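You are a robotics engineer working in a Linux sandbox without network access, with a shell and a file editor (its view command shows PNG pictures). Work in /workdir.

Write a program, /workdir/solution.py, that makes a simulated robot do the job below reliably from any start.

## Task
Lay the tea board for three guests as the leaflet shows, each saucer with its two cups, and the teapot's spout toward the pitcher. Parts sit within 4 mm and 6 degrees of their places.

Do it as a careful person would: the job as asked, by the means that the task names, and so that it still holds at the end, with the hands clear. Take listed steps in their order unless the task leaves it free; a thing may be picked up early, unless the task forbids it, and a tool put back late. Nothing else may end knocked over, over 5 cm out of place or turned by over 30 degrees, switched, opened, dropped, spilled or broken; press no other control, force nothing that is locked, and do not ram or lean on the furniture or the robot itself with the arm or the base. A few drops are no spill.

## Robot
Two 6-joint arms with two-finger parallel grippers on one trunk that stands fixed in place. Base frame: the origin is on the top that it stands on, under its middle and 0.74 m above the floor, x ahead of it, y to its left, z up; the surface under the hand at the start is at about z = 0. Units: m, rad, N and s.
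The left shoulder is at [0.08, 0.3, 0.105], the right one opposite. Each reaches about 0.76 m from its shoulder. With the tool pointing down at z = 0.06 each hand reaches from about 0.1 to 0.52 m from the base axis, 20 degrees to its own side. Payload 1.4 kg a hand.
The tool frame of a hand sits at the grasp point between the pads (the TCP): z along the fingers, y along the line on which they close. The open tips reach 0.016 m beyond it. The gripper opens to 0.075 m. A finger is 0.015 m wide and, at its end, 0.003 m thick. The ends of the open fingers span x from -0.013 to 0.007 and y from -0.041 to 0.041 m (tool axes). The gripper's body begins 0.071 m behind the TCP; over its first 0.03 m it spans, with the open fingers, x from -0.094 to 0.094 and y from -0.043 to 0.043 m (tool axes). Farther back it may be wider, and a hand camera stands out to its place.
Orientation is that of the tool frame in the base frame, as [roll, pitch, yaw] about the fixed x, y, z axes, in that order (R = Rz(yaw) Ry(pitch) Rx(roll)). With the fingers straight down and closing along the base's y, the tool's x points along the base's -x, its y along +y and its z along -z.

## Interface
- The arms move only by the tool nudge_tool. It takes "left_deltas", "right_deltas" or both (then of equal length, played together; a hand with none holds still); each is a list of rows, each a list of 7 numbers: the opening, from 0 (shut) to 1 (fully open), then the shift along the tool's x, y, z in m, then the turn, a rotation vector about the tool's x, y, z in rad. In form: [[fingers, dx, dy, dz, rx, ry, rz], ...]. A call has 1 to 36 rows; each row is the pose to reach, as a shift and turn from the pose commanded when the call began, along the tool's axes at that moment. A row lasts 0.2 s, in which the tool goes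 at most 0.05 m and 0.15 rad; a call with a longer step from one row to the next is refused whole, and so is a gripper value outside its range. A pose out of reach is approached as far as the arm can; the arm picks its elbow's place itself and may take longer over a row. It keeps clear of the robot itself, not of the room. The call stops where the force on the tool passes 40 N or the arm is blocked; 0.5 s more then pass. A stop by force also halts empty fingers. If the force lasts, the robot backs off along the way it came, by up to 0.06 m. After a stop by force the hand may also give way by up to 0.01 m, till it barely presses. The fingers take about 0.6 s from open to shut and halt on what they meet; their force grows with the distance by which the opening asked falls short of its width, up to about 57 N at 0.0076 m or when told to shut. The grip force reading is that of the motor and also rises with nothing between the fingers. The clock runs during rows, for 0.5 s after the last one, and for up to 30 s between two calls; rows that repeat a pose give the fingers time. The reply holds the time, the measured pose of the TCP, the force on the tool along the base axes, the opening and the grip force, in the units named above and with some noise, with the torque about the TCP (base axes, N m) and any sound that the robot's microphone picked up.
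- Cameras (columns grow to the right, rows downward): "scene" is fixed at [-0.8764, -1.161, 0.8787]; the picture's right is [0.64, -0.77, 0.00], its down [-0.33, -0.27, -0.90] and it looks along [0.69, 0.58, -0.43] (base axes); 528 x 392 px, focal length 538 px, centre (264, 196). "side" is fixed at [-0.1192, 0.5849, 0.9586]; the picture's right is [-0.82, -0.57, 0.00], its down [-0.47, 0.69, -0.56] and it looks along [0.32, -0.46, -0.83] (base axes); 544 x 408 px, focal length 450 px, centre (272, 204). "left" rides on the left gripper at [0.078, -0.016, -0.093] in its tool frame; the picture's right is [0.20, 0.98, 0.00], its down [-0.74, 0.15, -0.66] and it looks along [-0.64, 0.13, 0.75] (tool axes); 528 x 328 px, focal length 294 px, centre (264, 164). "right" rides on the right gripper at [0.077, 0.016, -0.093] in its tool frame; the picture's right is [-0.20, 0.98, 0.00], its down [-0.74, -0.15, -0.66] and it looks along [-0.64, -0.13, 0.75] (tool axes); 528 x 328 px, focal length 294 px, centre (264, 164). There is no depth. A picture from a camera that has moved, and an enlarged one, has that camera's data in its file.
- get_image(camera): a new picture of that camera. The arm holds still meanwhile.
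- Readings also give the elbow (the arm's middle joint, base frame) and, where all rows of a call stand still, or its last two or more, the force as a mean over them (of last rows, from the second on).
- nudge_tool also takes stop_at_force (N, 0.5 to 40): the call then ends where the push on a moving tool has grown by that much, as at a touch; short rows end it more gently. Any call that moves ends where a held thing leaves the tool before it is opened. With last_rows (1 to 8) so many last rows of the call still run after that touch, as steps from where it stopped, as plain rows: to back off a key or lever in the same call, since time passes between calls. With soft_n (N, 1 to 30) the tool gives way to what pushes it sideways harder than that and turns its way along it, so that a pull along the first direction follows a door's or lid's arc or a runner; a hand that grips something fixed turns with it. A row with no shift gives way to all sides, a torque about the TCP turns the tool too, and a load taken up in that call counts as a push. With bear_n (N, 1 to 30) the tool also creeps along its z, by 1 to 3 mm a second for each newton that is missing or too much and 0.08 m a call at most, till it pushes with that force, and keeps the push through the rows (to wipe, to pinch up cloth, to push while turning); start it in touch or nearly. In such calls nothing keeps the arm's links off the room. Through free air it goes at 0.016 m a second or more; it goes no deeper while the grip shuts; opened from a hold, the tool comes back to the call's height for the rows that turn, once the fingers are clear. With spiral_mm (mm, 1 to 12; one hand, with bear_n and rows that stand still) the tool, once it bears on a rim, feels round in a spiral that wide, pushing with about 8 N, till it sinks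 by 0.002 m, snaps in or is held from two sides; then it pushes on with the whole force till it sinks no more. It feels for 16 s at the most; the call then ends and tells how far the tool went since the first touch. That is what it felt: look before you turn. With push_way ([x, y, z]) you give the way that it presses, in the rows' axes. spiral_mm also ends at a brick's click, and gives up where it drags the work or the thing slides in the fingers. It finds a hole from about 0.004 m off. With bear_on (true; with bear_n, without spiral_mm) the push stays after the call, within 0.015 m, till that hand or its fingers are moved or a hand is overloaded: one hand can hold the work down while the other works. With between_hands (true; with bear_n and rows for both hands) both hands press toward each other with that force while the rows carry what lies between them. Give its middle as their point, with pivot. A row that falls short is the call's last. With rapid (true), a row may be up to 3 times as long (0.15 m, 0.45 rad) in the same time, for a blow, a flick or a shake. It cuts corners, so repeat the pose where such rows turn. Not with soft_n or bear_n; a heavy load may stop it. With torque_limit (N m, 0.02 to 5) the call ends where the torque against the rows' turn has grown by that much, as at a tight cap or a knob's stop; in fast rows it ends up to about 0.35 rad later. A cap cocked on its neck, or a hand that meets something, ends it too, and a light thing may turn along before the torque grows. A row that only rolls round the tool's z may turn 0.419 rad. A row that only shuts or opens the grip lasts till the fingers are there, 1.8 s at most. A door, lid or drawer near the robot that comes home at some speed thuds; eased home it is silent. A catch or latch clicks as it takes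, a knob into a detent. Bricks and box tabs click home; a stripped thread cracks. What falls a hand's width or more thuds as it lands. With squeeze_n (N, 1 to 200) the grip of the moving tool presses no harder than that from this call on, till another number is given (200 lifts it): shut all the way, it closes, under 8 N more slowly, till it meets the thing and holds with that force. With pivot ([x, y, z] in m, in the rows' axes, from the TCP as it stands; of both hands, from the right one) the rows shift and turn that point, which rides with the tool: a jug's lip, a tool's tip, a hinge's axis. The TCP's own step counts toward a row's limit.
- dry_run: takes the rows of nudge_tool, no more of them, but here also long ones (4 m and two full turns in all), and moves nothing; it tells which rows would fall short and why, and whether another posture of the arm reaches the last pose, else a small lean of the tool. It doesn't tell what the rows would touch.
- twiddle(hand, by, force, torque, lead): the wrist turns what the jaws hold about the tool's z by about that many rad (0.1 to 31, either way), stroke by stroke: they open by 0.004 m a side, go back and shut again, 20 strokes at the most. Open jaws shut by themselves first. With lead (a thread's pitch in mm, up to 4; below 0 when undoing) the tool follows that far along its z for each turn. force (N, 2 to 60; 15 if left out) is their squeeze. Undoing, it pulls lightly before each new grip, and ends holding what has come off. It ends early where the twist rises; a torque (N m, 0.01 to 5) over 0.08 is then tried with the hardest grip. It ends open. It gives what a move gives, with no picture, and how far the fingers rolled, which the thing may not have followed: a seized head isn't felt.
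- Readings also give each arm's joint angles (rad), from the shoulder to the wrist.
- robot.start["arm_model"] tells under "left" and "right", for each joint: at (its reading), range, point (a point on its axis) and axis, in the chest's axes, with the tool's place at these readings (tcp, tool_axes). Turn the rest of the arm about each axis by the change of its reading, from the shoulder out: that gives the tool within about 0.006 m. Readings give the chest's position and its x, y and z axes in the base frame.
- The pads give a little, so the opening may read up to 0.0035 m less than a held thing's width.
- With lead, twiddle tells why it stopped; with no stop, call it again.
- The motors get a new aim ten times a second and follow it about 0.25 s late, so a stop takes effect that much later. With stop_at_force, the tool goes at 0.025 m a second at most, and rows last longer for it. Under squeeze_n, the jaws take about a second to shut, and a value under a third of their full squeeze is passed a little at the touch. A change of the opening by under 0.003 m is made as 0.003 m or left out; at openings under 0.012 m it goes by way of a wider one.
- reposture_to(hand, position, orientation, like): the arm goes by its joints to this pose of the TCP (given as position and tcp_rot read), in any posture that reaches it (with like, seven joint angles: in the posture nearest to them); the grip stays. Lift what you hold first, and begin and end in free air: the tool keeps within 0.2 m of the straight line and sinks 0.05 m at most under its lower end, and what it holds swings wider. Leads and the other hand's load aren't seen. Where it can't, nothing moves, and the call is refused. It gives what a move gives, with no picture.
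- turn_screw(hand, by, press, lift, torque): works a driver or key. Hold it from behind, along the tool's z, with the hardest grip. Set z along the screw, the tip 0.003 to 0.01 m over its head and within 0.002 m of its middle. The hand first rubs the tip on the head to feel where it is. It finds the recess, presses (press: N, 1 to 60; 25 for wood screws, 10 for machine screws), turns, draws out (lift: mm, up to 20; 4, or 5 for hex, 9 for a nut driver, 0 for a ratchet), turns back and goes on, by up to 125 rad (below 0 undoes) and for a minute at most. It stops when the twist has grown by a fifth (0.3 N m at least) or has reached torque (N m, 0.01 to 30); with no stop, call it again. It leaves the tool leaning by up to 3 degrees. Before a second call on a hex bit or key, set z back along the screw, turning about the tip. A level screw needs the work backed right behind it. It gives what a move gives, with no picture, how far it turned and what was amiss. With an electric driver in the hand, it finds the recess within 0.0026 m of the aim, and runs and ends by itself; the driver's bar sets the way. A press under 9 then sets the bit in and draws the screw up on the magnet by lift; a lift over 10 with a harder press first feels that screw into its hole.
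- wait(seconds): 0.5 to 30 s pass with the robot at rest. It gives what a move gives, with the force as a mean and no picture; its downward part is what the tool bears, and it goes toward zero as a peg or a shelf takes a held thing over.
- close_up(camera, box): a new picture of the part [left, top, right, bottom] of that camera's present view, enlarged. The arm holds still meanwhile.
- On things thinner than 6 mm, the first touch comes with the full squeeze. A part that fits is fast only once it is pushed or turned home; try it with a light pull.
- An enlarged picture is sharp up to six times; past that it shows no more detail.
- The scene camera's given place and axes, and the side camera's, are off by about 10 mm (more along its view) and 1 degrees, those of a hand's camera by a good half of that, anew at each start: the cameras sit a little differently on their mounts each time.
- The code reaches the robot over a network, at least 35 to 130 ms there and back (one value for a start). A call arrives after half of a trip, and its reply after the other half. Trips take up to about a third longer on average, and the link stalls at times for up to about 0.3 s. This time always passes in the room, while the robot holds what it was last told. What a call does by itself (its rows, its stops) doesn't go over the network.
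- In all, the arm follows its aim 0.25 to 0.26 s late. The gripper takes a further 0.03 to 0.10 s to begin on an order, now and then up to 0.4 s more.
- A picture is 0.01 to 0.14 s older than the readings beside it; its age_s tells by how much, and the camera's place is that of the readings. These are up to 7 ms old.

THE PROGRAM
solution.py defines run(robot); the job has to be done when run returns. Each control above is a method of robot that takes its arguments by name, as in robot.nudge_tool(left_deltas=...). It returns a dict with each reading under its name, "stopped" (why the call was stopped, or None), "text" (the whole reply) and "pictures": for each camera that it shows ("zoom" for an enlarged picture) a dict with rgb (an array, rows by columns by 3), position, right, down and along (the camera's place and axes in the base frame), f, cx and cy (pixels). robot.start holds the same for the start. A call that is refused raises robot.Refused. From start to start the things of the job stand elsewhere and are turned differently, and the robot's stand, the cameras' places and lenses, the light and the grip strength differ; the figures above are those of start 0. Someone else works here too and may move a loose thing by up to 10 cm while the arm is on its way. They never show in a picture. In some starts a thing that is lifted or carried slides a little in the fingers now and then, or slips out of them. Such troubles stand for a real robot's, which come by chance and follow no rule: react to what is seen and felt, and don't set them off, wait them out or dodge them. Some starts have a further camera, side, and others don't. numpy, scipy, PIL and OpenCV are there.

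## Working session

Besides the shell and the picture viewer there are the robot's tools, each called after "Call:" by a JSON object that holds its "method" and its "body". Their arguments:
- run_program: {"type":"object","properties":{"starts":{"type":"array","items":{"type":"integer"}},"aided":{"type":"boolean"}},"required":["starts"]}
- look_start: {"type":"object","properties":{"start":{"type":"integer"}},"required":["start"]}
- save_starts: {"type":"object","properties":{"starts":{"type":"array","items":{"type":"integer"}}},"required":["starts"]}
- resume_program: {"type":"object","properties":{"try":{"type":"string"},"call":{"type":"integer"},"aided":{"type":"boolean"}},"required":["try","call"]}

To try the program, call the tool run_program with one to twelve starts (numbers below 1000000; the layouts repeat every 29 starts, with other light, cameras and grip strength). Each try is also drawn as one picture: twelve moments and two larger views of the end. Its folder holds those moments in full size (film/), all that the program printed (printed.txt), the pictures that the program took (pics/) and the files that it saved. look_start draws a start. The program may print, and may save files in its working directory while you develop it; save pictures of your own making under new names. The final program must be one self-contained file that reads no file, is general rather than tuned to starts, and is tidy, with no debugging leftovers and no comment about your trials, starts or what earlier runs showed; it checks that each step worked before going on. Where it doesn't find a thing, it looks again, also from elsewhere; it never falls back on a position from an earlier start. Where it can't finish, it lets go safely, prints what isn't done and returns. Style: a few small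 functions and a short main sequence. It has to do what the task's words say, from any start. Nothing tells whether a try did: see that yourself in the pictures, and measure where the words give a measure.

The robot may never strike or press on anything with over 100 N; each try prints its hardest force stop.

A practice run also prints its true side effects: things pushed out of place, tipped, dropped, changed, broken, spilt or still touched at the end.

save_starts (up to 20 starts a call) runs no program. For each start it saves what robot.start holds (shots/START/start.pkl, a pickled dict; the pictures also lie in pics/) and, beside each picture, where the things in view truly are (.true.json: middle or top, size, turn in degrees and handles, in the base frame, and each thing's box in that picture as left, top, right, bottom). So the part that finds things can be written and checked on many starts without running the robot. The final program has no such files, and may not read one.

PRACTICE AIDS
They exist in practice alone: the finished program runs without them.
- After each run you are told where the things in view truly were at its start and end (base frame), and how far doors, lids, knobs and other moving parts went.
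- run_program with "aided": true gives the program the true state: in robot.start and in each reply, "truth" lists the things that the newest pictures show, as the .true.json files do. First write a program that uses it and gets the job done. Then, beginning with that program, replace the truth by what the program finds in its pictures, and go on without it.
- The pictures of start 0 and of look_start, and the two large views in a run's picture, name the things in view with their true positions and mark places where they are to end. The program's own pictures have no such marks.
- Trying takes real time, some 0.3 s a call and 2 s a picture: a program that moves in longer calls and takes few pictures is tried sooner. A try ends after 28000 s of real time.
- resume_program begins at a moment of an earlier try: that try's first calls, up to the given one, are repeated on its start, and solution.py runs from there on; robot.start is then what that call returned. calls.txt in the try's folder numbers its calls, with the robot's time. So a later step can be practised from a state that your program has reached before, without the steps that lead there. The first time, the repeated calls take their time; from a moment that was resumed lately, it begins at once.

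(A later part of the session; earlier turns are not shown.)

```bash
cd /workdir/dev; cat src/p1_math.py src/p2_shapes.py src/p2b_models.py
```

```text
"""Lays the tea board for three guests, as the leaflet shows.

The hand cameras find every part by its colour and fit a model of its edges.
One Kalman filter holds the parts' poses and the errors of both arms, so each
picture also calibrates the arm that took it.
"""
from dataclasses import dataclass
from functools import cached_property

import cv2
import numpy as np
from scipy.spatial import ConvexHull
from scipy.spatial.transform import Rotation

MM = 0.001
DEG = np.pi / 180
X_AXIS, Y_AXIS, Z_AXIS = range(3)


class Failed(Exception):
    """A step did not work."""


# ---------------------------------------------------------------- poses

def unit(v):
    return v / np.maximum(np.linalg.norm(v, axis=-1, keepdims=True), 1e-12)


def shift(x=0.0, y=0.0, z=0.0):
    T = np.tile(np.eye(4), np.broadcast(x, y, z).shape + (1, 1))
    T[..., 0, 3], T[..., 1, 3], T[..., 2, 3] = x, y, z
    return T


def spin(axis, angle):
    T = np.tile(np.eye(4), np.shape(angle) + (1, 1))
    i, j = (axis + 1) % 3, (axis + 2) % 3
    T[..., i, i] = T[..., j, j] = np.cos(angle)
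    T[..., j, i], T[..., i, j] = np.sin(angle), -np.sin(angle)
    return T


def flat(x, y, z=0.0, yaw=0.0):
    return shift(x, y, z) @ spin(Z_AXIS, yaw)


def frame(position, axes):
    T = shift(*position)
    T[:3, :3] = axes
    return T


def pose_of(step):
    """The pose given by a shift and a rotation vector."""
    return frame(step[:3], Rotation.from_rotvec(step[3:]).as_matrix())


def step_of(T):
    return np.r_[T[:3, 3], Rotation.from_matrix(T[:3, :3]).as_rotvec()]


def inv(T):
    return np.linalg.inv(T)


def moved(T, points):
    """Points (n, 3) carried by one pose or by each of several."""
    return points @ np.swapaxes(T[..., :3, :3], -1, -2) + T[..., None, :3, 3]


def adjoint(T):
    """Turns a small step in the frame T into one in T's parent frame."""
    R = T[:3, :3]
    return np.block([[R, np.cross(T[:3, 3], R.T).T], [np.zeros((3, 3)), R]])


def heading(T):
    return np.arctan2(T[1, 0] - T[0, 1], T[0, 0] + T[1, 1])


def spread(length, angle):
    return np.repeat([length, angle], 3)


# ---------------------------------------------------------------- shapes (sizes given in mm)

class Sweep:
    """A profile of (offset, z) points swept round a rectangle of half sides `core`."""

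    def __init__(self, profile, core=(0, 0), at=(0, 0), cut=False, lip=None):
        self.profile, self.core, self.at = (np.array(v, float) * MM for v in (profile, core, (*at, 0)))
        self.cut, self.lip = cut, lip
        sides = np.diff(self.profile, axis=0)
        normals = np.vstack([[0, -1], unit(sides[:, ::-1] * [1, -1]), [0, 1]])
        sharp = np.sum(normals[1:] * normals[:-1], 1) < 0.83
        blend = unit(normals[1:] + normals[:-1])
        section = [[*self.profile[0], 0, -1]]
        for k, side in enumerate(sides):
            ends = [[*self.profile[j], *(normals[k + 1] if sharp[j] else blend[j])] for j in (k, k + 1)]
            section += list(np.linspace(*ends, int(np.linalg.norm(side) / (2 * MM)) + 2))
        section = np.array(section + [[*self.profile[-1], 0, 1]])
        self.grid, outward = self._sweep(section[:, :2])
        self.normals = np.dstack([outward * section[:, 2:3], 0 * outward[..., :1] + section[:, 3:]])
        rings = self._sweep(self.profile[sharp])[0]
        self.creases = rings.reshape(-1, 3), unit(np.roll(rings, 1, 0) - np.roll(rings, -1, 0)).reshape(-1, 3)
        self.lumps = [self.grid.reshape(-1, 3)]

    def _sweep(self, section):
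        corners = self.core * [(1, 1), (-1, 1), (-1, -1), (1, -1), (1, 1)]
        ring = []
        for k in range(4):
            arc = np.linspace(k, k + 1, 16, endpoint=False) * np.pi / 2
            count = int(self.core[k % 2] / MM)
            ring += [(*corners[k], angle) for angle in arc]
            ring += [(*p, (k + 1) * np.pi / 2) for p in np.linspace(corners[k], corners[k + 1], count, endpoint=False)]
        ring = np.array(ring)[:, None]
        outward = np.dstack([np.cos(ring[..., 2]), np.sin(ring[..., 2])])
        points = np.dstack([ring[..., :2] + outward * section[:, :1], 0 * ring[..., :1] + section[:, 1:]])
        points[..., :2] += outward * self._bulge(points)[..., None]
        return points + self.at, outward

    def _bulge(self, X):
        """How far a pouring lip (reach, half angle, height where it begins) stands out toward +x."""
        if self.lip is None:
            return np.zeros(X.shape[:-1])
        reach, angle, foot = self.lip
        around = np.clip(1 - np.abs(np.arctan2(X[..., 1], X[..., 0])) / angle, 0, 1)
        up = np.clip((X[..., 2] - foot * MM) / (self.profile[:, 1].max() - foot * MM), 0, 1.1)
        return reach * MM * around ** 1.5 * up ** 2

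    @cached_property
    def _table(self):
        """Signed distances to the profile on a fine grid: its corner, its cell size and the values."""
        cell = 0.2 * MM
        corner = np.array([-3 * MM, self.profile[:, 1].min() - 3 * MM])
        closed = np.vstack([[-4 * MM, self.profile[0, 1]], self.profile, [-4 * MM, self.profile[-1, 1]]])
        outline = (closed - corner) / cell
        solid = np.zeros(outline.max(0).astype(int)[::-1] + 16, np.uint8)
        cv2.fillPoly(solid, [np.round(outline * 16).astype(np.int32)], 1, shift=4)
        outside, inside = (cv2.distanceTransform(m, cv2.DIST_L2, 5) for m in (1 - solid, solid))
        return corner, cell, (outside - np.maximum(inside - 1, 0)) * cell

    def distance(self, X):
        corner, cell, table = self._table
        X = X - self.at
        x, y = np.abs(X[..., 0]) - self.core[0], np.abs(X[..., 1]) - self.core[1]
        offset = np.hypot(np.maximum(x, 0), np.maximum(y, 0)) - self._bulge(X)
        u, v = (offset - corner[0]) / cell, (X[..., 2] - corner[1]) / cell
        col, row = np.clip(u, 0, table.shape[1] - 1), np.clip(v, 0, table.shape[0] - 1)
        return table[(row + 0.5).astype(int), (col + 0.5).astype(int)] + np.hypot(u - col, v - row) * cell


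class Tube:
    """A bent round bar through (x, z, radius) points."""
    cut = False
    creases = np.zeros((0, 3)), np.zeros((0, 3))

    def __init__(self, path):
        self.path = np.array(path, float) * MM
        fine = np.vstack([np.linspace(a, b, 6, endpoint=False) for a, b in zip(self.path, self.path[1:])]
                         + [self.path[-1]])
        dx, dz = unit(np.gradient(fine[:, :2], axis=0)).T
        angle = np.linspace(0, 2 * np.pi, 16, endpoint=False)[:, None]
        self.normals = np.dstack([-dz * np.cos(angle), np.sin(angle) + 0 * dx, dx * np.cos(angle)])
        self.grid = np.c_[fine[:, 0], 0 * dx, fine[:, 1]] + self.normals * fine[:, 2:]
        self.lumps = [self.grid[:, k:k + 7].reshape(-1, 3) for k in range(0, len(fine) - 1, 6)]

    def distance(self, X):
        gaps = []
        for start, step in zip(self.path, np.diff(self.path, axis=0)):
            x, z = X[..., 0] - start[0], X[..., 2] - start[1]
            t = np.clip((x * step[0] + z * step[1]) / (step[:2] @ step[:2]), 0, 1)
            axis = np.sqrt((x - t * step[0]) ** 2 + X[..., 1] ** 2 + (z - t * step[1]) ** 2)
            gaps.append(axis - start[2] - t * step[2])
        return np.min(gaps, 0)


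class Bar:
    """A solid through rectangular sections (z, x0, x1, y0, y1)."""
    grid = None

    def __init__(self, sections, cut=False):
        self.sections, self.cut = np.array(sections, float) * MM, cut
        corners = np.stack([self.sections[:, [i, j, 0]] for i, j in ((1, 3), (2, 3), (2, 4), (1, 4))])
        along = unit(np.diff(corners, axis=1))
        sharp = np.r_[True, np.sum(along[:, 1:] * along[:, :-1], -1).min(0) < 0.8, True]
        ends = [pair for line in corners for pair in zip(line, line[1:])]
        ends += [pair for k in range(4) for pair in zip(corners[k - 1, sharp], corners[k, sharp])]
        lines = [np.linspace(a, b, int(np.linalg.norm(b - a) / (1.5 * MM)) + 2) for a, b in ends]
        self.creases = np.vstack(lines), np.vstack([unit(np.gradient(line, axis=0)) for line in lines])
        self.lumps = [self.creases[0]]

    def distance(self, X):
        x, y, z = np.moveaxis(X, -1, 0)
        heights = self.sections[:, 0]
        x0, x1, y0, y1 = (np.interp(z, heights, side) for side in self.sections.T[1:])
        beyond = np.maximum([x0 - x, y0 - y, heights[0] - z], [x - x1, y - y1, z - heights[-1]])
        return np.linalg.norm(np.maximum(beyond, 0), axis=0) + np.minimum(beyond.max(0), 0)


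class Shape:
    """Solids joined, and cut out, in the order given."""

    def __init__(self, *solids):
        self.solids = solids
        lumps = [lump for solid in solids if not solid.cut for lump in solid.lumps]
        self.lumps = [lump[ConvexHull(lump).vertices] for lump in lumps]
        self.clouds = [np.vstack([thinned(lump, 3 * MM), hull]) for lump, hull in zip(lumps, self.lumps)]
        points = np.vstack(lumps)
        self.low, self.high = points.min(0), points.max(0)
        self.middle, self.radius = (self.low + self.high) / 2, np.linalg.norm(self.high - self.low) / 2
        self.skin = thinned(points, 7 * MM)
        self.creases = self._on_surface(*(np.vstack(c) for c in zip(*(solid.creases for solid in solids))))

    def distance(self, X):
        gap = np.inf
        for solid in self.solids:
            gap = np.maximum(gap, -solid.distance(X)) if solid.cut else np.minimum(gap, solid.distance(X))
        return gap

    def _on_surface(self, points, tangents):
        keep = np.abs(self.distance(points)) < 0.4 * MM
        return points[keep], tangents[keep]

    def edges(self, eye):
        """Points and tangents of the creases and of the outline that is seen from eye."""
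        found = [self.creases]
        for solid in self.solids:
            if solid.grid is None:
                continue
            both = np.dstack([solid.grid, solid.normals])
            facing = np.sum((eye - solid.grid) * solid.normals, -1)
            for a, b in ((np.s_[1:], np.s_[:-1]), (np.s_[:, 1:], np.s_[:, :-1]), (0, -1)):
                turns = facing[a] * facing[b] < 0
                share = facing[a][turns] / (facing[a] - facing[b])[turns]
                point, normal = np.hsplit(both[a][turns] + share[:, None] * (both[b] - both[a])[turns], 2)
                found.append((point, unit(np.cross(normal, eye - point))))
        outline = [np.vstack(c) for c in zip(*found[1:])]
        found = [self.creases, self._on_surface(*outline)] if outline else found
        return tuple(np.vstack(c) for c in zip(*found))

    def hides(self, points, eye):
        """Which of the points lie behind this shape as seen from eye."""
        rays = unit(eye - points) + 1e-9
        a, b = (self.low - 2 * MM - points) / rays, (self.high + 2 * MM - points) / rays
        t, end = np.maximum(np.minimum(a, b).max(1), 0), np.maximum(a, b).min(1)
        hidden, stride = np.zeros(len(points), bool), np.arange(6) * 0.8 * MM
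        k = np.flatnonzero(t < end)
        while len(k):
            gap = self.distance(points[k, None] + (t[k, None] + stride)[..., None] * rays[k, None])
            hidden[k] = gap.min(1) < -0.4 * MM
            t[k] += stride[-1] + np.maximum(gap[:, -1], stride[1])
            k = k[~hidden[k] & (t[k] < end[k])]
        return hidden


def one_per_cell(points, cell):
    keys = np.floor(points / cell).astype(np.int64) @ 4096 ** np.arange(points.shape[1])
    return np.unique(keys, return_index=True)[1]


def thinned(points, cell):
    return points[one_per_cell(points, cell)]


def crust(low, high, step=14):
    """Points all over the faces of a box."""
    sides = [np.linspace(a, b, int((b - a) / step) + 2) for a, b in zip(low, high)]
    points = np.stack(np.meshgrid(*sides), -1).reshape(-1, 3)
    return points[((points == low) | (points == high)).any(1)] * MM


def slab(half_x, half_y, profile, **options):
    """A rectangle whose corners are rounded by the largest offset in its profile."""
    radius = max(offset for offset, _ in profile)
    return Sweep(profile, (half_x - radius, half_y - radius), **options)


def pocket(at, half_x, half_y, radius, floor, top, bevel=1.0):
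    profile = [(radius, floor), (radius, top - bevel), (radius + bevel, top), (radius + bevel, top + 1)]
    return Sweep(profile, (half_x - radius, half_y - radius), at, cut=True)


def well(at, radius, floor, top):
    return pocket(at, radius, radius, radius, floor, top)


def peg(sections, x=0.0, cut=False):
    """A square bar through (z, half side) sections."""
    return Bar([(z, x - half, x + half, -half, half) for z, half in sections], cut)


def board_shape():
    saucers = [pocket((-61, y), 26, 49.8, 18, 21.5, 24.7, 0.3) for y in (-113, 0, 113)]
    return Shape(slab(100, 180, [(16.3, 0), (16.3, 23), (14.6, 24.7)]), *saucers,
                 pocket((41, 25), 29.7, 62.7, 12, 8.5, 24.7, 0.3), pocket((41, 140), 33.4, 15.5, 6.4, 14.8, 24.7, 0.3),
                 pocket((41, -118), 23.8, 23.8, 23.8, 20.6, 24.7, 0.3))


def grate_shape():
    slots = [Bar([(z, x - 1.5, x + 1.5, -17, 17) for z in (-1, 18.2)], cut=True) for x in (-51, -42, -33, 33, 42, 51)]
    return Shape(slab(62, 29, [(9.7, 0), (9.7, 5.2), (11.6, 5.2), (11.6, 18)]),
                 pocket((0, 0), 22.7, 22.7, 22.7, 13.9, 18, 0.3), *slots)


def teapot_shape():
    body = [(20.3, 0), (20.3, 5), (28.3, 9), (35.5, 19), (37.2, 29), (35.5, 38), (31.2, 46), (25.9, 51.2),
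            (25.9, 61), (21.8, 61), (21.8, 51.2), (30, 38), (30, 22), (18, 8)]
    handle = [(-31, 43.3), (-48.2, 51.6), (-60.2, 43.2), (-60.6, 33.4), (-55.2, 23.8), (-45.9, 19.5), (-33, 17)]
    spout = [(34, 23.8, 7.7), (47.5, 30.3, 6.4), (54.8, 43.6, 4.6), (64.2, 56.3, 3.6)]
    return Shape(Sweep(body), Tube([(x, z, 3.5) for x, z in handle]), Tube(spout))


def scoop_shape():
    outline = [(84.4, 6, 4), (98, 10.5, 4), (124, 10.5, 3), (138, 6.5, -6)]
    walls = [Bar([(z, -6, top, *sorted((side * y, side * (y - 2.5)))) for z, y, top in outline[:3]]) for side in (-1, 1)]
    return Shape(peg([(0, 4.5), (2, 6), (84.4, 6)]), Bar([(z, -6, -2.4, -y, y) for z, y, _ in outline]), *walls)


def finger_shape(side, extra=0.0):
    sections = [(-58, -72, 6.8, 2.8, 24.5), (-38, -49.3, 6.8, 1.8, 17.1), (-18, -32, 6.6, 0.7, 8.5),
                (2, -14.7, 6.3, -0.3, 4.1), (13.9 + extra, -4.7, 6, 0, 2.6)]
    return Shape(Bar([(z, x0 - extra, x1 + extra, *sorted((side * (y0 - extra), side * (y1 + extra))))
                      for z, x0, x1, y0, y1 in sections]))


SHAPES = {
    "board": board_shape(),
    "pan": Shape(slab(62, 29, [(10, 0), (10, 30), (7.3, 30), (7.3, 4.3)])),
    "grate": grate_shape(),
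    "teapot": teapot_shape(),
    "infuser": Shape(Sweep([(20.2, 0), (20.2, 44), (25.5, 44), (25.5, 48), (18.1, 48), (18.1, 2)])),
    "lid": Shape(Sweep([(16.8, 0), (16.8, 7), (25.9, 7), (25.9, 9.9), (7.1, 18.2), (7.1, 28.7), (4, 32)])),
    "pitcher": Shape(Sweep([(22.6, 0), (22.6, 6.3), (26.2, 13), (28.1, 22), (27.4, 66), (25.2, 66), (25.2, 22), (18, 8)],
                           lip=(8.1, 0.6, 40))),
    "strainer": Shape(Sweep([(22.1, 0), (22.1, 6.7), (28.6, 6.7), (28.6, 19), (26, 19), (17, 3.5)])),
    "block": Shape(slab(33, 15, [(5.4, 0), (5.4, 49.1), (4.5, 50)]),
                   *(peg([(10, 6.4), (48.4, 6.4), (50, 8), (51, 8)], x, cut=True) for x in (-18, 18))),
    "scoop": scoop_shape(),
    "brush": Shape(peg([(0, 4.5), (2, 5.9), (84.4, 5.9)]), Sweep([(5.1, 84), (5.1, 96), (5.5, 110), (4.1, 121), (0.8, 130)])),
    "saucer": Shape(slab(49, 25, [(16.5, 0), (16.5, 12.7)]), pocket((-27.1, 0), 12, 12, 12, 9.4, 12.7, 0.2),
                    pocket((22.2, 0), 15.1, 15.1, 15.1, 9.4, 12.7, 0.2)),
    "aroma cup": Shape(Sweep([(11.2, 0), (11.2, 4.9), (15.2, 12), (15.8, 18), (15, 50), (13.3, 50), (13, 18), (9, 9)])),
    "tasting cup": Shape(Sweep([(13.5, 0), (13.5, 6.5), (20.6, 12), (22.6, 20), (23.4, 30), (20.7, 30), (17, 14), (11, 8)])),
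}
TINTED = {"brush": Shape(peg([(0, 6), (96, 6)]))}
FINGERS = {side: finger_shape(side) for side in (-1, 1)}
FINGER_SCREENS = {side: finger_shape(side, extra=1.5) for side in (-1, 1)}
FINGER_BODIES = {side: np.vstack([thinned(shape.lumps[0], 3 * MM), shape.skin]) for side, shape in FINGERS.items()}
PALM = Shape(Bar([(z, -94, 10, -62, 62) for z in (-90, -56)]))
HAND_BODY = np.vstack([crust((-94, -50, -95), (8, 50, -58)), crust((-80, -35, -205), (-8, 35, -95), 20),
                       crust((-8, -25, -150), (80, 25, -115), 20)])
FOREARM_BODY = crust((-30, -35, 20), (280, 35, 95), 35)
CAMERA_BODY = crust((-21, -21, -25), (21, 21, 2))
LEAFLET = Shape(Bar([(0, -3, 150, -215, 215), (280, 115, 150, -215, 215)]))
FOOT = Shape(slab(36, 100, [(2, 0), (2, 4)]), Sweep([(45, 0), (45, 150)]))
POLE = Shape(Sweep([(50, 0), (50, 40)], at=(-5, 0)), Tube([(-5, 30, 32), (-5, 80, 32), (-60, 400, 32)]))
IDLE_ARM = Shape(Sweep([(60, 0), (60, 450)]))
```

```bash
cd /workdir/dev; cat src/p3_kin.py src/p4_vision.py src/p5_filter.py
```

```text
# ---------------------------------------------------------------- kinematics

UPPER_ARM, FOREARM, WRIST = 0.264, (0.245, 0.06), 0.074
SHOULDER = (0.02, 0.105)
JOINTS = [(shift(z=SHOULDER[1]), Z_AXIS), (shift(SHOULDER[0]), Y_AXIS), (shift(z=UPPER_ARM), Y_AXIS),
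          (shift(FOREARM[0], 0, FOREARM[1]), Y_AXIS), (shift(WRIST), Z_AXIS), (shift(), X_AXIS)]
TOOL = shift(0.1663, 0, -0.044) @ spin(Y_AXIS, np.pi / 2)
LIMITS = np.array([[-2.5, -1.5, -1.08, -1.53, -1.5, -2.05], [2.5, 2.05, 1.48, 1.53, 1.5, 2.05]])


def forward(q):
    """The frames of the six links and of the tool, from the arm's foot."""
    T, frames = np.eye(4), []
    for k, (offset, axis) in enumerate(JOINTS):
        T = T @ offset @ spin(axis, q[..., k])
        frames.append(T)
    return np.stack(frames + [T @ TOOL], -3)


def inverse(T):
    """Joint angles for tool poses T; out of reach, the arm is stretched toward them."""
    T = T @ inv(TOOL)
    swing = np.arctan2(T[..., 1, 3], T[..., 0, 3])
    T = spin(Z_AXIS, -swing) @ T
    side = np.arcsin(np.clip(T[..., 1, 0], -1, 1))
    pitch = (np.arctan2(-T[..., 2, 0], T[..., 0, 0]) + np.pi / 2) % (2 * np.pi) - np.pi / 2
    roll = np.arctan2(-T[..., 1, 2], T[..., 1, 1])
    out = T[..., 0, 3] - SHOULDER[0] - WRIST * np.cos(pitch)
    up = T[..., 2, 3] - SHOULDER[1] + WRIST * np.sin(pitch)
    forearm = np.hypot(*FOREARM)
    cos_bend = (out ** 2 + up ** 2 - UPPER_ARM ** 2 - forearm ** 2) / (2 * UPPER_ARM * forearm)
    bend = np.arccos(np.clip(cos_bend, -1, 1))
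    shoulder = np.arctan2(out, up) - np.arctan2(forearm * np.sin(bend), UPPER_ARM + forearm * np.cos(bend))
    elbow = bend - np.arctan2(*FOREARM)
    return np.stack([swing, shoulder, elbow, pitch - shoulder - elbow, side, roll], -1)


def leeway(q):
    """How far the joints are from their limits."""
    return np.minimum(q - LIMITS[0], LIMITS[1] - q).min(-1)


# ---------------------------------------------------------------- pictures

def tones(rgb, blur=0.8):
    """Brightness and two hues on a log scale, which shade and colour cast only shift."""
    mix = np.array([[0.33, 0.33, 0.33], [1.2, -1.2, 0], [0.6, 0.6, -1.2]], np.float32)
    return cv2.transform(np.log(cv2.GaussianBlur(rgb.astype(np.float32), (0, 0), blur) + 12), mix)


TABLE, GREY, YELLOW, RED, GREEN, BLUE, DARK = range(7)


def table_hue(views):
    """The commonest hue in the brighter half of the pictures."""
    samples = [tones(view.rgb)[::4, ::4].reshape(-1, 3) for view in views]
    hues = np.vstack([s[s[:, 0] > np.median(s[:, 0]), 1:] for s in samples])
    counts, red, yellow = np.histogram2d(*hues.T, 200, [(-1, 1)] * 2)
    i, j = np.unravel_index(cv2.GaussianBlur(counts, (0, 0), 2).argmax(), counts.shape)
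    return np.array([red[i], yellow[j]])


class View:
    """A hand camera's picture and the posture it was taken in. Points are in the camera's frame."""

    def __init__(self, arm, picture):
        self.arm, self.q, self.gap = arm, arm.q, arm.gap
        self.rgb, self.focal = picture["rgb"], picture["f"]
        self.centre = np.array([picture["cx"], picture["cy"]]) - 0.5
        self.size = np.array(self.rgb.shape[1::-1])

    @cached_property
    def colours(self):
        """Each pixel's colour class, judged against the table's hue."""
        hues = tones(self.rgb, 1.0)[..., 1:] - self.arm.table_hue
        table = hues[np.abs(hues).max(-1) < 0.06]
        red, yellow = np.moveaxis(hues - (np.median(table, 0) if len(table) > 5000 else 0), -1, 0)
        red = red - 0.25 * yellow
        tests = [self.rgb.max(-1) < 14, yellow < -0.45, red < -0.12, red > 0.08, yellow > 0.18, yellow < -0.1]
        return np.select(tests, [DARK, BLUE, GREEN, RED, YELLOW, GREY], TABLE).astype(np.uint8)

    def pixels(self, points):
        return self.centre + self.focal * points[..., :2] / np.maximum(points[..., 2:], 0.01)

    def contains(self, points):
        pixels = self.pixels(points)
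        return (points[..., 2] > 0.02) & (pixels > 3).all(-1) & (pixels < self.size - 4).all(-1)

    def silhouette(self, shapes):
        mask = np.zeros(self.rgb.shape[:2], np.uint8)
        for shape, pose in shapes:
            for lump in shape.lumps:
                points = moved(pose, lump)
                if self.contains(points).any():
                    hull = cv2.convexHull(np.round(self.pixels(points[points[:, 2] > 0.01])).astype(np.int32))
                    cv2.fillConvexPoly(mask, hull, 1)
        return mask > 0

    def edges(self, shape, pose, screens):
        """The shape's edge points and tangents, in its own frame, that no screen (shape, pose) hides."""
        eye = inv(pose)[:3, 3]
        points, tangents = shape.edges(eye)
        seen = moved(pose, points)
        k = np.flatnonzero(self.contains(seen) & (np.abs(np.sum(tangents * unit(eye - points), 1)) < 0.97))
        k = k[one_per_cell(np.c_[self.pixels(seen[k]), seen[k, 2] * 1000], 3.0)]
        k = k[~shape.hides(points[k], eye)]
        k = k[one_per_cell(self.pixels(seen[k]), 3.0)]
        for screen, place in screens:
            back = inv(place)
            k = k[~screen.hides(moved(back, seen[k]), back[:3, 3])]
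        return points[k], tangents[k]

    def linearise(self, pose, points, tangents):
        """Pixels, normals across the edges, and how the pixels move with a step of the pose."""
        seen, along = moved(pose, points), tangents @ pose[:3, :3].T
        slope = seen[:, :2] / seen[:, 2:]
        along = along[:, :2] - slope * along[:, 2:]
        by_shift = np.dstack([np.tile(np.eye(2), (len(seen), 1, 1)), -slope]) @ pose[:3, :3]
        by_shift *= self.focal / seen[:, 2, None, None]
        return self.pixels(seen), unit(along[:, ::-1] * [-1, 1]), np.dstack([by_shift, np.cross(points[:, None], by_shift)])


class Patch:
    """The part of a view round some pixels."""

    def __init__(self, view, pixels, border):
        self.corner = np.maximum(pixels.min(0) - border, 0).astype(int)
        (left, top), (right, bottom) = self.corner, (pixels.max(0) + border).astype(int)
        self.tones = tones(view.rgb[top:bottom, left:right])

    def search(self, pixels, normals, motion, prior):
        """The step within the prior that lays the most edge points on edges, by guided sampling."""
        rng = np.random.default_rng(0)
        some = rng.permutation(len(pixels))[:250]
        root = np.linalg.cholesky(prior)
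        motion = (motion[some] @ root).reshape(-1, 6).T
        way = np.round(np.arctan2(normals[some, 1], normals[some, 0]) * 8 / np.pi).astype(int) % 8
        maps, last = self._edge_maps(), np.array(self.tones.shape[1::-1]) - 1
        mean, scatter = np.zeros(6), np.eye(6)
        for width, count in ((7, 1500), (7, 600), (3, 500), (3, 400), (3, 300), (1, 300), (1, 300)):
            tries = np.vstack([mean, mean + rng.standard_normal((count, 6)) @ np.linalg.cholesky(scatter).T])
            at = pixels[some] - self.corner + 0.5 + (tries @ motion).reshape(count + 1, -1, 2)
            at = np.clip(at, 0, last).astype(int)
            score = 0.3 * maps[width][way, at[..., 1], at[..., 0]].sum(1) - 0.5 * np.sum(tries ** 2, 1)
            best = tries[np.argsort(-score)[:24]]
            mean, scatter = best[:12].mean(0), 1.3 * np.cov(best.T) + 0.08 * scatter
        return root @ mean

    def _edge_maps(self):
        """Edge strength in eight directions, widened by each of three amounts."""
        gx, gy = (cv2.Sobel(self.tones, -1, k, 1 - k, scale=1 / 8) for k in (1, 0))
        xx, xy, yy = (cv2.GaussianBlur(np.einsum("ijk,ijk->ij", a, b), (0, 0), 0.8) for a, b in ((gx, gx), (gx, gy), (gy, gy)))
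        c, s = (f(np.arange(8, dtype=np.float32) * np.pi / 8)[:, None, None] for f in (np.cos, np.sin))
        maps = np.sqrt(np.maximum(xx * c * c + 2 * xy * c * s + yy * s * s, 0))
        maps = np.maximum(maps - 1.3 * np.roll(maps, 4, 0), 0)
        maps /= maps + 0.03
        return {w: np.array([cv2.GaussianBlur(cv2.dilate(m, np.ones((w, w))), (0, 0), w / 2) for m in maps])
                for w in (7, 3, 1)}

    def match(self, pixels, normals, width):
        """For each edge point, the offset across it to the likeliest edge, and how clear that is."""
        across = np.arange(-11, 12) / 2
        profile = 0
        for aside in (-1.3, 0, 1.3):
            at = (pixels - self.corner + aside * normals[:, ::-1] * [-1, 1])[:, None] + across[:, None] * normals[:, None]
            profile += cv2.remap(self.tones, at.astype(np.float32), None, cv2.INTER_CUBIC, borderMode=cv2.BORDER_REPLICATE)
        strength = np.linalg.norm(profile[:, 2:] - profile[:, :-2], axis=-1) / 3
        before, here, after = strength[:, :-2], strength[:, 1:-1], strength[:, 2:]
        merit = ((here >= before) & (here > after)) * (here / (here + 0.05)) ** 2 * np.exp(-(across[2:-2] / width) ** 2 / 2)
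        pick = np.arange(len(pixels)), merit.argmax(1)
        before, here, after = before[pick], here[pick], after[pick]
        fine = np.clip((before - after) / np.minimum(before - 2 * here + after, -1e-9), -1, 1) / 4
        return across[2:-2][pick[1]] + fine, (merit[pick] > 0) * np.clip((here - 0.01) / 0.04, 0, 1)


@dataclass
class Fit:
    """A shape fitted to a picture: the step from the expected pose, and what the edges say about it."""
    step: np.ndarray
    info: np.ndarray
    pull: np.ndarray
    count: int
    hits: float
    fill: float = 0.0
    spill: float = 0.0
    surprise: float = 0.0


def fit_edges(view, shape, pose, prior, screens):
    """Fits the shape near pose; None if too little of it is in view."""
    step = np.zeros(6)
    edges = view.edges(shape, pose, screens)
    if len(edges[0]) < 20:
        return None
    pixels, normals, motion = view.linearise(pose, *edges)
    doubt = np.sqrt(np.einsum("nij,jk,nik->n", motion, prior, motion).mean())
    patch = Patch(view, pixels, 12 + 2.5 * doubt)
    if doubt > 2:
        step = patch.search(pixels, normals, motion, prior)
        edges = view.edges(shape, pose @ pose_of(step), screens)
        if len(edges[0]) < 20:
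            return None
    stiffness = np.linalg.inv(prior)
    for width in (2.5, 2, 1.5, 1.2, 1.2):
        pixels, normals, motion = view.linearise(pose @ pose_of(step), *edges)
        rows = np.einsum("ni,nij->nj", normals, motion)
        offset, clear = patch.match(pixels, normals, width)
        weighted = rows.T * clear / (1 + (offset / (0.6 * width)) ** 2)
        info, pull = weighted @ rows, weighted @ (offset + rows @ step)
        step = np.linalg.solve(info + stiffness, pull)
    return Fit(step, info, pull, len(offset), np.mean(np.minimum(2 * clear, 1) * np.exp(-(offset / 1.2) ** 4)))


# ---------------------------------------------------------------- estimates

class Filter:
    """A Kalman filter over the small errors of its members' poses."""

    def __init__(self):
        self.members, self.cov = [], np.zeros((0, 0))

    def join(self, member, size):
        self.members.append(member)
        self.cov = np.pad(self.cov, (0, size))
        return slice(len(self.cov) - size, len(self.cov))

    def reset(self, span, cov):
        self.cov[span], self.cov[:, span] = 0, 0
        self.cov[span, span] = cov

    def replace(self, span, rows):
        """The errors in span become these combinations of all errors."""
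        self.cov[span] = rows @ self.cov
        self.cov[:, span] = self.cov @ rows.T

    def update(self, rows, info, pull):
        """Takes in a measurement of rows @ errors, given by its information matrix and vector."""
        link = self.cov @ rows.T
        gain = link @ np.linalg.inv(np.eye(len(rows)) + info @ rows @ link)
        self.cov -= gain @ info @ link.T
        self.cov = (self.cov + self.cov.T) / 2
        step = gain @ pull
        for member in self.members:
            member.correct(step[member.span])


class Frame:
    """An uncertain pose, fixed to a parent frame or to the room."""

    def __init__(self, filter, local, sigma, parent=None):
        self.filter, self.local, self.sigma, self.parent = filter, local, sigma, parent
        self.span = filter.join(self, len(sigma))
        self.doubt_anew()

    def doubt_anew(self):
        self.filter.reset(self.span, np.diag(self.sigma ** 2))

    def correct(self, step):
        self.local = self.local @ pose_of(step)

    def loosen(self, cov):
        self.filter.cov[self.span, self.span] += cov

    def rehang(self, parent):
        """Fixes the frame, where it is, to another parent."""
        self.filter.replace(self.span, self.motion_from(parent))
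        self.local, self.parent = (inv(parent.pose) if parent else np.eye(4)) @ self.pose, parent

    @property
    def pose(self):
        return self.parent.pose @ self.local if self.parent else self.local

    def motion(self):
        """How the filter's errors move this frame in the room."""
        rows = self.parent.motion() if self.parent else np.zeros((6, len(self.filter.cov)))
        rows[:, self.span] = self._own_motion()
        return rows

    def _own_motion(self):
        return adjoint(self.pose)

    def motion_from(self, other):
        """How the filter's errors move this frame against another, along its own axes."""
        return adjoint(inv(self.pose)) @ (self.motion() - (other.motion() if other else 0))


class Chain(Frame):
    """An arm's tool frame: the joints' readings plus their offsets and their sag under weight."""

    def __init__(self, filter, foot):
        self.errors, self.q = np.zeros(9), np.zeros(6)
        super().__init__(filter, None, np.r_[[2 * DEG] * 6, [0.015] * 3], foot)
        self.set(self.q)

    def set(self, q):
        self.q, self.links = q, forward(q + self.slack(q))
        self.local = self.links[6]

    def slack(self, q):
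        return self._by_error(q) @ self.errors

    @staticmethod
    def _by_error(q):
        links = forward(q)
        weight = links[..., 6:, :3, :] @ [-0.04, 0, -0.1, 1]
        levers = np.sum((weight - links[..., 1:4, :3, 3]) * links[..., :1, :3, 0], -1)[..., None, :]
        return np.concatenate([np.eye(6) + 0 * levers[..., :1], np.eye(6)[:, 1:4] * levers], -1)

    def correct(self, step):
        self.errors = self.errors + step
        self.set(self.q)

    def _own_motion(self):
        links = self.parent.pose @ self.links
        axes = np.array([link[:3, axis] for link, (_, axis) in zip(links, JOINTS)])
        return np.c_[np.cross(links[:6, :3, 3], axes), axes].T @ self._by_error(self.q)
```

```bash
cd /workdir/dev; cat src/p6_world.py
```

```text
# ---------------------------------------------------------------- the things

@dataclass
class Kind:
    """How a part is held and seated (mm), and what looks alike in it."""
    width: float = 0      # between the fingers
    tips: float = 0       # height of the fingertips as it rests on the table
    depth: float = 0      # how far it sinks into its seat
    drop: float = 0       # how far above its seat it is let go
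    slides: tuple = (0,)  # where along its length it can be taken, best place first
    lean: float = 0       # by how many degrees the fingers may be out of level as they take it
    sides: int = 24       # from how many sides it can be taken
    ways: int = 1         # in how many turns it looks and fits alike; 0 for any
    faces: int = 1        # how many turns can be mistaken for one another
    stick: float = 0      # for what rests lying: how far its middle is from its foot

    @cached_property
    def rest(self):
        """Its pose when it rests on the table at the origin."""
        return shift(z=6 * MM) @ spin(Y_AXIS, -np.pi / 2) @ shift(z=-self.stick * MM) if self.stick else np.eye(4)

    @property
    def open_gap(self):
        return min((self.width + (11 if self.stick else 16)) * MM, FULL_GAP)

    def grips(self, leans=(0,)):
        """The hand's poses on it and their drawbacks. Those in one column hold it alike."""
        tilt, turn = np.arange(-45, 71, 5) * DEG, np.linspace(0, 2 * np.pi, self.sides, endpoint=False)[:, None]
        slide, lean = np.reshape(self.slides, (-1, 1, 1)) * MM, np.reshape(leans, (-1, 1, 1, 1, 1)) * self.lean * DEG
        height = np.maximum(self.tips * MM, 1.8 * MM + (self.open_gap / 2 + 3 * MM) * np.abs(np.sin(lean)))
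        height = height + 5 * MM * np.cos(tilt) + 6 * MM * np.abs(np.sin(tilt))
        grips = flat(slide, 0, height, turn) @ spin(X_AXIS, lean) @ spin(Y_AXIS, np.pi - tilt) @ inv(PINCH)
        alike = spin(Z_AXIS, np.linspace(0, 2 * np.pi, self.ways or 1, endpoint=False)[:, None, None, None])
        grips = alike @ inv(self.rest) @ grips
        drawback = np.broadcast_to(0.25 * (slide != slide[0]) + 2 * np.abs(lean), grips.shape[:-2])
        rows = len(leans) * (self.ways or self.sides)
        return grips.reshape(rows, -1, 4, 4), drawback.reshape(rows, -1)


FULL_GAP = 0.075
PINCH = shift(z=9 * MM)
KINDS = {
    "board": Kind(faces=2),
    "pan": Kind(58, 19.5, 16, slides=(0, 25), lean=6, sides=2, ways=2),
    "grate": Kind(58, 7.5, 5, slides=(0, 25), lean=5, sides=2, ways=2),
    "teapot": Kind(52, 51.5, 4, faces=6),
    "infuser": Kind(51, 42, 44, drop=6, ways=0),
    "lid": Kind(14, 20, 7, ways=0),
    "pitcher": Kind(55, 45, 4, faces=10),
    "strainer": Kind(57, 9.5, 7, ways=0),
    "block": Kind(30, 32, 10, slides=(0, 16), lean=14, sides=2, ways=2),
    "scoop": Kind(12, 1.8, 40, drop=15, slides=(12, -5), lean=16, sides=2, faces=2, stick=69),
    "brush": Kind(12, 1.8, 40, drop=15, slides=(-9, -26), lean=16, sides=2, ways=4, faces=2, stick=48),
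    "saucer": Kind(50, 5.5, 3, slides=(0, -22, 22), lean=5, sides=2, faces=2),
    "aroma cup": Kind(30, 34, 3, ways=0),
    "tasting cup": Kind(46, 20, 3, ways=0),
}


GRIPPED = np.diag(spread(1.5 * MM, 1.5 * DEG) ** 2)
SLIDING = np.diag(spread(0.5 * MM, 0.5 * DEG) ** 2)
SETTLING = np.diag(spread(1.2 * MM, 1.2 * DEG) ** 2)
SEATED = np.array([2.8 * MM, 2.8 * MM, 2 * MM, 2.5 * DEG, 2.5 * DEG, 3.5 * DEG])


class Thing(Frame):
    """A part with its pose, and the seat on another part where it belongs."""

    def __init__(self, filter, name, colour, support=None, seat=None):
        super().__init__(filter, np.eye(4), np.zeros(6))
        self.name, self.colour, self.support, self.seat = name, colour, support, seat
        model = next(key for key in SHAPES if name.endswith(key))
        self.shape, self.tinted, self.kind = SHAPES[model], TINTED.get(model, SHAPES[model]), KINDS[model]
        self.known, self.placed, self.seen_at = False, False, None

    @property
    def target(self):
        return self.support.pose @ self.seat

    @property
    def way_up(self):
        """How far it has to rise to be clear of what it stands on or in."""
        on_seat = np.linalg.norm((self.pose - self.target)[:3, 3]) < 0.02
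        return 0.015 + on_seat * self.kind.depth * MM

    @property
    def is_seated(self):
        miss = step_of(inv(self.target) @ self.pose)
        miss[5] *= self.kind.ways > 0
        return (np.abs(miss) < SEATED).all()

    def hold(self, hand, grip):
        """Fixes it to a hand that has just gripped it."""
        self.parent, self.local = hand, inv(grip)
        self.filter.reset(self.span, 0)
        self.loosen(GRIPPED)

    def lose(self):
        self.seen_at, self.known, self.placed = moved(self.pose, self.shape.middle[None])[0], False, False

    def doubt(self, sigma):
        """A covariance along its own axes from spreads along the room's."""
        turn = np.kron(np.eye(2), self.pose[:3, :3].T)
        return turn * np.square(sigma) @ turn.T


def table_setting(filter):
    """The board and its parts, in the leaflet's order."""
    things = {"board": Thing(filter, "board", RED)}

    def add(name, colour, support, x=0.0, y=0.0, z=0.0, yaw=0.0):
        things[name] = Thing(filter, name, colour, things[support], flat(x * MM, y * MM, z * MM, yaw * DEG))

    add("pan", GREY, "board", 41, 25, 8.5, -90)
    add("grate", YELLOW, "pan", z=24.8)
    add("teapot", RED, "grate", z=13.9)
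    add("infuser", GREY, "teapot", z=17)
    add("lid", RED, "infuser", z=41)
    add("pitcher", YELLOW, "board", 41, -118, 20.6, 90)
    add("strainer", RED, "pitcher", z=59.3)
    add("block", RED, "board", 41, 140, 14.8)
    add("scoop", YELLOW, "block", 18, z=10, yaw=180)
    add("brush", YELLOW, "block", -18, z=10)
    guests = (("green", GREEN, 113), ("white", GREY, 0), ("blue", BLUE, -113))
    for guest, colour, y in guests:
        add(f"{guest} saucer", colour, "board", -61, y, 21.5, -90)
    for cup, x in (("aroma cup", -27.1), ("tasting cup", 22.2)):
        for guest, colour, _ in guests:
            add(f"{guest} {cup}", colour, f"{guest} saucer", x, z=9.4)
    return things


# ---------------------------------------------------------------- seeing

CELL = 5 * MM
GROUND = np.mgrid[-0.2:0.9:CELL, -1:1:CELL, 0:1].T[0]
RESTING = np.array([0.1, 0.1, 0.2 * MM, 0.002, 0.002, 1.0])
GUESSED = np.array([7 * MM, 7 * MM, 0.2 * MM, 0.002, 0.002, 0.2])


def footprint(shape, pose, cell, size):
    """The shape from above, in a square picture centred on the origin."""
    mask = np.zeros((size, size), np.uint8)
    for lump in shape.lumps:
        corners = np.round((moved(pose, lump)[:, :2] / cell + size // 2) * 16).astype(np.int32)
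        cv2.fillConvexPoly(mask, cv2.convexHull(corners), 1, shift=4)
    return mask


def from_above(view, image, level, beyond):
    """A picture of the view's size, laid onto the ground's grid at a height."""
    points = moved(inv(view.arm.camera.pose), GROUND + [0, 0, level])
    at = np.where(view.contains(points)[..., None], view.pixels(points), -9).astype(np.float32)
    return cv2.remap(image.astype(np.float32), at, None, cv2.INTER_LINEAR, borderValue=beyond)


class World:
    """What is known of the things, and how pictures add to it."""

    def __init__(self):
        self.filter = Filter()
        self.things = table_setting(self.filter)
        self.fixtures = [(FOOT, shift(0.06, y)) for y in (-0.3, 0.3)] + [(POLE, np.eye(4))]

    def known(self, but=None):
        return [thing for thing in self.things.values() if thing.known and thing is not but]

    def solids(self, but=None):
        return self.fixtures + [(thing.shape, thing.pose) for thing in self.known(but)]

    def screens(self, view, thing):
        """Whatever else may hide the thing, in the camera's frame."""
        back, hand = inv(view.arm.camera.pose), inv(view.arm.camera.local)
        others = [(shape, back @ pose) for shape, pose in self.solids(but=thing)]
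        others = [(s, T) for s, T in others if view.contains(moved(T, s.skin)).any()]
        fingers = [(shape, hand @ shift(y=side * view.gap / 2)) for side, shape in FINGER_SCREENS.items()]
        return others + fingers + [(PALM, hand)]

    def expected(self, view, thing):
        """The thing's pose in the camera's frame, and that pose's covariance."""
        view.arm.assume(view.q)
        rows = thing.motion_from(view.arm.camera)
        pose = inv(view.arm.camera.pose) @ thing.pose
        return pose, rows @ self.filter.cov @ rows.T + fit_doubt(view, thing.shape, pose)

    def accept(self, view, frame, shape, fit):
        """Corrects all estimates by a fit that began at the frame's expected pose."""
        camera = view.arm.camera
        soften = np.linalg.inv(np.eye(6) + fit.info @ fit_doubt(view, shape, inv(camera.pose) @ frame.pose))
        self.filter.update(frame.motion_from(camera), soften @ fit.info, soften @ fit.pull)

    def colour_match(self, view, thing, pose, screens):
        """How much of the thing's outline at pose has its colour, and how much of that patch spills over."""
        depth = np.linalg.norm(moved(pose, thing.shape.middle[None]))
        nearer = [(s, T) for s, T in screens if np.linalg.norm(moved(T, s.middle[None])) + s.radius / 2 < depth
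                  or s is PALM or s in FINGER_SCREENS.values()]
        outline, own = view.silhouette([(thing.tinted, pose)]), view.colours == thing.colour
        inside = outline & ~view.silhouette(nearer)
        blobs = cv2.connectedComponents((own & (inside | ~view.silhouette(screens))).astype(np.uint8))[1]
        spill = np.sum(np.isin(blobs, blobs[inside & own]) & ~outline)
        return np.sum(inside & own) / (inside.sum() + 1), spill / (inside.sum() + spill + 1)

    def measure(self, view, thing):
        """Fits the thing's edges near where it is expected; None if the view shows too little of it."""
        pose, prior = self.expected(view, thing)
        if not view.contains(moved(pose, thing.shape.skin)).any():
            return None
        screens = self.screens(view, thing)
        fit = fit_edges(view, thing.shape, pose, 2 * prior, screens)
        if fit:
            fit.fill, fit.spill = self.colour_match(view, thing, pose @ pose_of(fit.step), screens)
            fit.surprise = fit.step @ np.linalg.solve(prior, fit.step)
        return fit

    def track(self, view, thing):
        """Refines the thing's pose. True if it is seen, False if it is missed, None if this view can't tell."""
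        fit = self.measure(view, thing)
        if fit is None:
            return None
        note("track", view, thing, fit)
        if fit.hits < 0.5 or fit.fill < 0.12 or fit.surprise > 40:
            return False
        self.accept(view, thing, thing.shape, fit)
        return True

    def guesses(self, view, thing):
        """Spots where a patch of the thing's colour and outline lies on bare table: (score, pose in the room)."""
        view.arm.assume(view.q)
        own, bare = view.colours == thing.colour, view.colours == TABLE
        evidence = np.dstack([1.0 * own - bare, 2.0 * bare - 1])
        evidence[view.silhouette(self.screens(view, thing))] = 0, 0.6
        level = moved(thing.kind.rest, thing.shape.skin)[:, 2].max() * 0.6
        ground = from_above(view, evidence, level, (0, 0.3))
        _, blobs, sizes, _ = cv2.connectedComponentsWithStats((ground[..., 0] > 0).astype(np.uint8))
        too_long = np.hypot(*sizes.T[2:4]) * CELL > 2.6 * thing.shape.radius + 0.06
        ground[too_long[blobs] & (blobs > 0), 0] = 0
        left, top, width, height = cv2.boundingRect((ground[..., 0] > 0.9).astype(np.uint8))
        if not width:
            return []
        size = int(thing.shape.radius / CELL) + 5
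        box = np.s_[max(top - size, 0):top + height + size, max(left - size, 0):left + width + size]
        yaws, scores = np.arange(0, np.pi, np.pi / 16) if thing.kind.ways else [0.0], []
        for yaw in yaws:
            inside = footprint(thing.tinted, spin(Z_AXIS, yaw) @ thing.kind.rest, CELL, 2 * size + 1)
            ring = cv2.dilate(inside, np.ones((7, 7))) - cv2.dilate(inside, np.ones((3, 3)))
            fill, clear = (cv2.filter2D(ground[box][..., k], -1, mask / mask.sum(), borderType=cv2.BORDER_CONSTANT)
                           for k, mask in enumerate((inside, ring)))
            scores.append((fill > 0.1) * (fill + clear))
        best, turn = np.max(scores, 0), np.argmax(scores, 0)
        peaks = (best > 0.7) & (best == cv2.dilate(best, np.ones((size, size))))
        return [(best[i, j], flat(*GROUND[box][i, j], yaws[turn[i, j]]) @ thing.kind.rest) for i, j in np.argwhere(peaks)]

    def try_pose(self, view, thing, pose):
        """Fits the thing afresh near a pose, in each turn that looks like it: (merit, pose in the room)."""
        best = (0.0, pose)
        for k in range(thing.kind.faces):
            thing.local = pose @ inv(thing.kind.rest) @ spin(Z_AXIS, 2 * np.pi * k / thing.kind.faces) @ thing.kind.rest
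            self.filter.reset(thing.span, thing.doubt(GUESSED * np.r_[[1] * 5, thing.kind.ways > 0]))
            seen, prior = self.expected(view, thing)
            fit = fit_edges(view, thing.shape, seen, prior, self.screens(view, thing))
            if fit:
                seen = seen @ pose_of(fit.step)
                shown = fit.count / (len(view.edges(thing.shape, seen, [])[0]) + 1)
                shown *= view.contains(moved(seen, thing.shape.skin)).mean()
                merit = fit.hits * min(1, 0.6 + 0.5 * shown)
                best = max(best, (merit, thing.local @ pose_of(fit.step)), key=lambda pair: pair[0])
        return best

    def candidates(self, thing, views):
        """The likeliest places of the thing: (merit, thing, view, pose in that camera's frame)."""
        guesses = []
        for _, pose, view in sorted(((*g, v) for v in views for g in self.guesses(v, thing)), key=lambda g: -g[0]):
            if len(guesses) < 6 and sum(np.linalg.norm((pose - other)[:3, 3]) < 0.04 for other, _ in guesses) < 2:
                guesses.append((pose, view))
        for pose, view in guesses:
            merit, thing.local = self.try_pose(view, thing, pose)
            if merit > 0.45:
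                self.filter.reset(thing.span, thing.doubt(GUESSED / 3))
                fits = [fit for fit in (self.measure(other, thing) for other in views) if fit]
                merits = [fit.hits - 0.5 * (1 - fit.fill) - 1.3 * fit.spill for fit in fits]
                merit = np.average([0, *merits], weights=[10] + [fit.count for fit in fits])
                note("try", view, thing, merit, fits, thing.local)
                yield merit, thing, view, self.expected(view, thing)[0]

    def find(self, things, views, least=0.25):
        """Looks for the things anywhere in the views; a spot goes to the one that fits it best."""
        for thing in things:
            thing.known, thing.parent = False, None
        found = [candidate for thing in things for candidate in self.candidates(thing, views)]
        for merit, thing, view, seen in sorted(found, key=lambda candidate: -candidate[0]):
            view.arm.assume(view.q)
            pose = view.arm.camera.pose @ seen
            middle = moved(pose, thing.shape.middle[None])
            taken = any(np.linalg.norm(middle - moved(t.pose, t.shape.middle[None])) < 0.03 for t in self.known())
            note("find", view, thing, merit, thing.known, taken, pose)
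            if merit > least and not thing.known and not taken:
                self.settle(view, thing, pose)
                for other in views:
                    if other is not view:
                        self.track(other, thing)

    def recognise(self, view, thing):
        """Makes sure of a thing's place and turn from close by, and follows it if it was moved."""
        if thing.parent is None:
            merit, pose = self.try_pose(view, thing, thing.pose)
            if merit > 0.5:
                self.settle(view, thing, pose)
        if not self.track(view, thing):
            thing.lose()
            self.find([thing], [view], 0.45)
        return thing.known

    def settle(self, view, thing, pose):
        """Takes a pose that was fitted in the view as that of a thing at rest on the table."""
        spot = pose @ inv(thing.kind.rest)
        thing.local, thing.known = flat(*spot[:2, 3], 0, heading(spot)) @ thing.kind.rest, True
        self.filter.reset(thing.span, thing.doubt(RESTING * np.r_[[1] * 5, thing.kind.ways > 0]))
        seen = inv(view.arm.camera.pose) @ pose
        fit = fit_edges(view, thing.shape, seen, np.diag(spread(0.3 * MM, 0.005) ** 2), self.screens(view, thing))
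        if fit:
            fit.pull += fit.info @ step_of(inv(thing.local) @ pose)
            self.accept(view, thing, thing.shape, fit)

    def find_leaflet(self, views):
        """Adds the leaflet as an obstacle, by the line behind the board where its white foot meets the table."""
        white = 0
        for view in views:
            view.arm.assume(view.q)
            paper = 1.0 * np.isin(view.colours, (GREY, BLUE)) - (view.colours == TABLE)
            white += from_above(view, paper * ~view.silhouette(self.screens(view, None)), 0, 0)
        board = self.things["board"].pose
        x, y, _ = np.moveaxis(moved(inv(board), GROUND), -1, 0)
        behind = (np.abs(x - 0.25) < 0.15) & (np.abs(y) < 0.2)
        yaws, scores = heading(board) + np.arange(-12, 13) * DEG, []
        for yaw in yaws:
            x, y, _ = np.moveaxis(moved(spin(Z_AXIS, -yaw), np.mgrid[-50:51, -50:51, 0:1].T[0] * CELL), -1, 0)
            line = (np.abs(x) < 0.012) * (np.abs(y) < 0.24) * np.where((x > 0) & (np.abs(y) < 0.21), 1.0, -1.0)
            scores.append(cv2.filter2D(np.clip(white, -1, 1), -1, line) * behind)
        turn, i, j = np.unravel_index(np.argmax(scores), np.shape(scores))
        note("leaflet", np.max(scores))
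        self.fixtures.append((LEAFLET, flat(*GROUND[i, j], yaws[turn])))

    def check_fingers(self, view):
        """Locates the camera on its hand by the fingers that it sees."""
        view.arm.assume(view.q)
        for side, finger in view.arm.fingers.items():
            finger.local = shift(y=side * view.gap / 2)
            finger.doubt_anew()
            pose, rows = inv(view.arm.camera.local) @ finger.local, finger.motion_from(view.arm.camera)
            prior = rows @ self.filter.cov @ rows.T + fit_doubt(view, FINGERS[side], pose)
            fit = fit_edges(view, FINGERS[side], pose, prior, [(PALM, inv(view.arm.camera.local))])
            note("finger", view, side, fit)
            if fit and fit.hits > 0.5:
                self.accept(view, finger, FINGERS[side], fit)


def fit_doubt(view, shape, pose):
    """The covariance that is left in a perfect fit, by flaws of the model and of the picture."""
    sight = shape.middle - inv(pose)[:3, 3]
    distance = np.linalg.norm(sight)
    blur = 0.15 * MM + 0.25 * distance / view.focal
    cov = np.diag(spread(blur, 1.5 * blur / shape.radius) ** 2)
    cov[:3, :3] += np.outer(sight, sight) * (blur / shape.radius) ** 2
    centre = adjoint(shift(*shape.middle))
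    return centre @ cov @ centre.T
```

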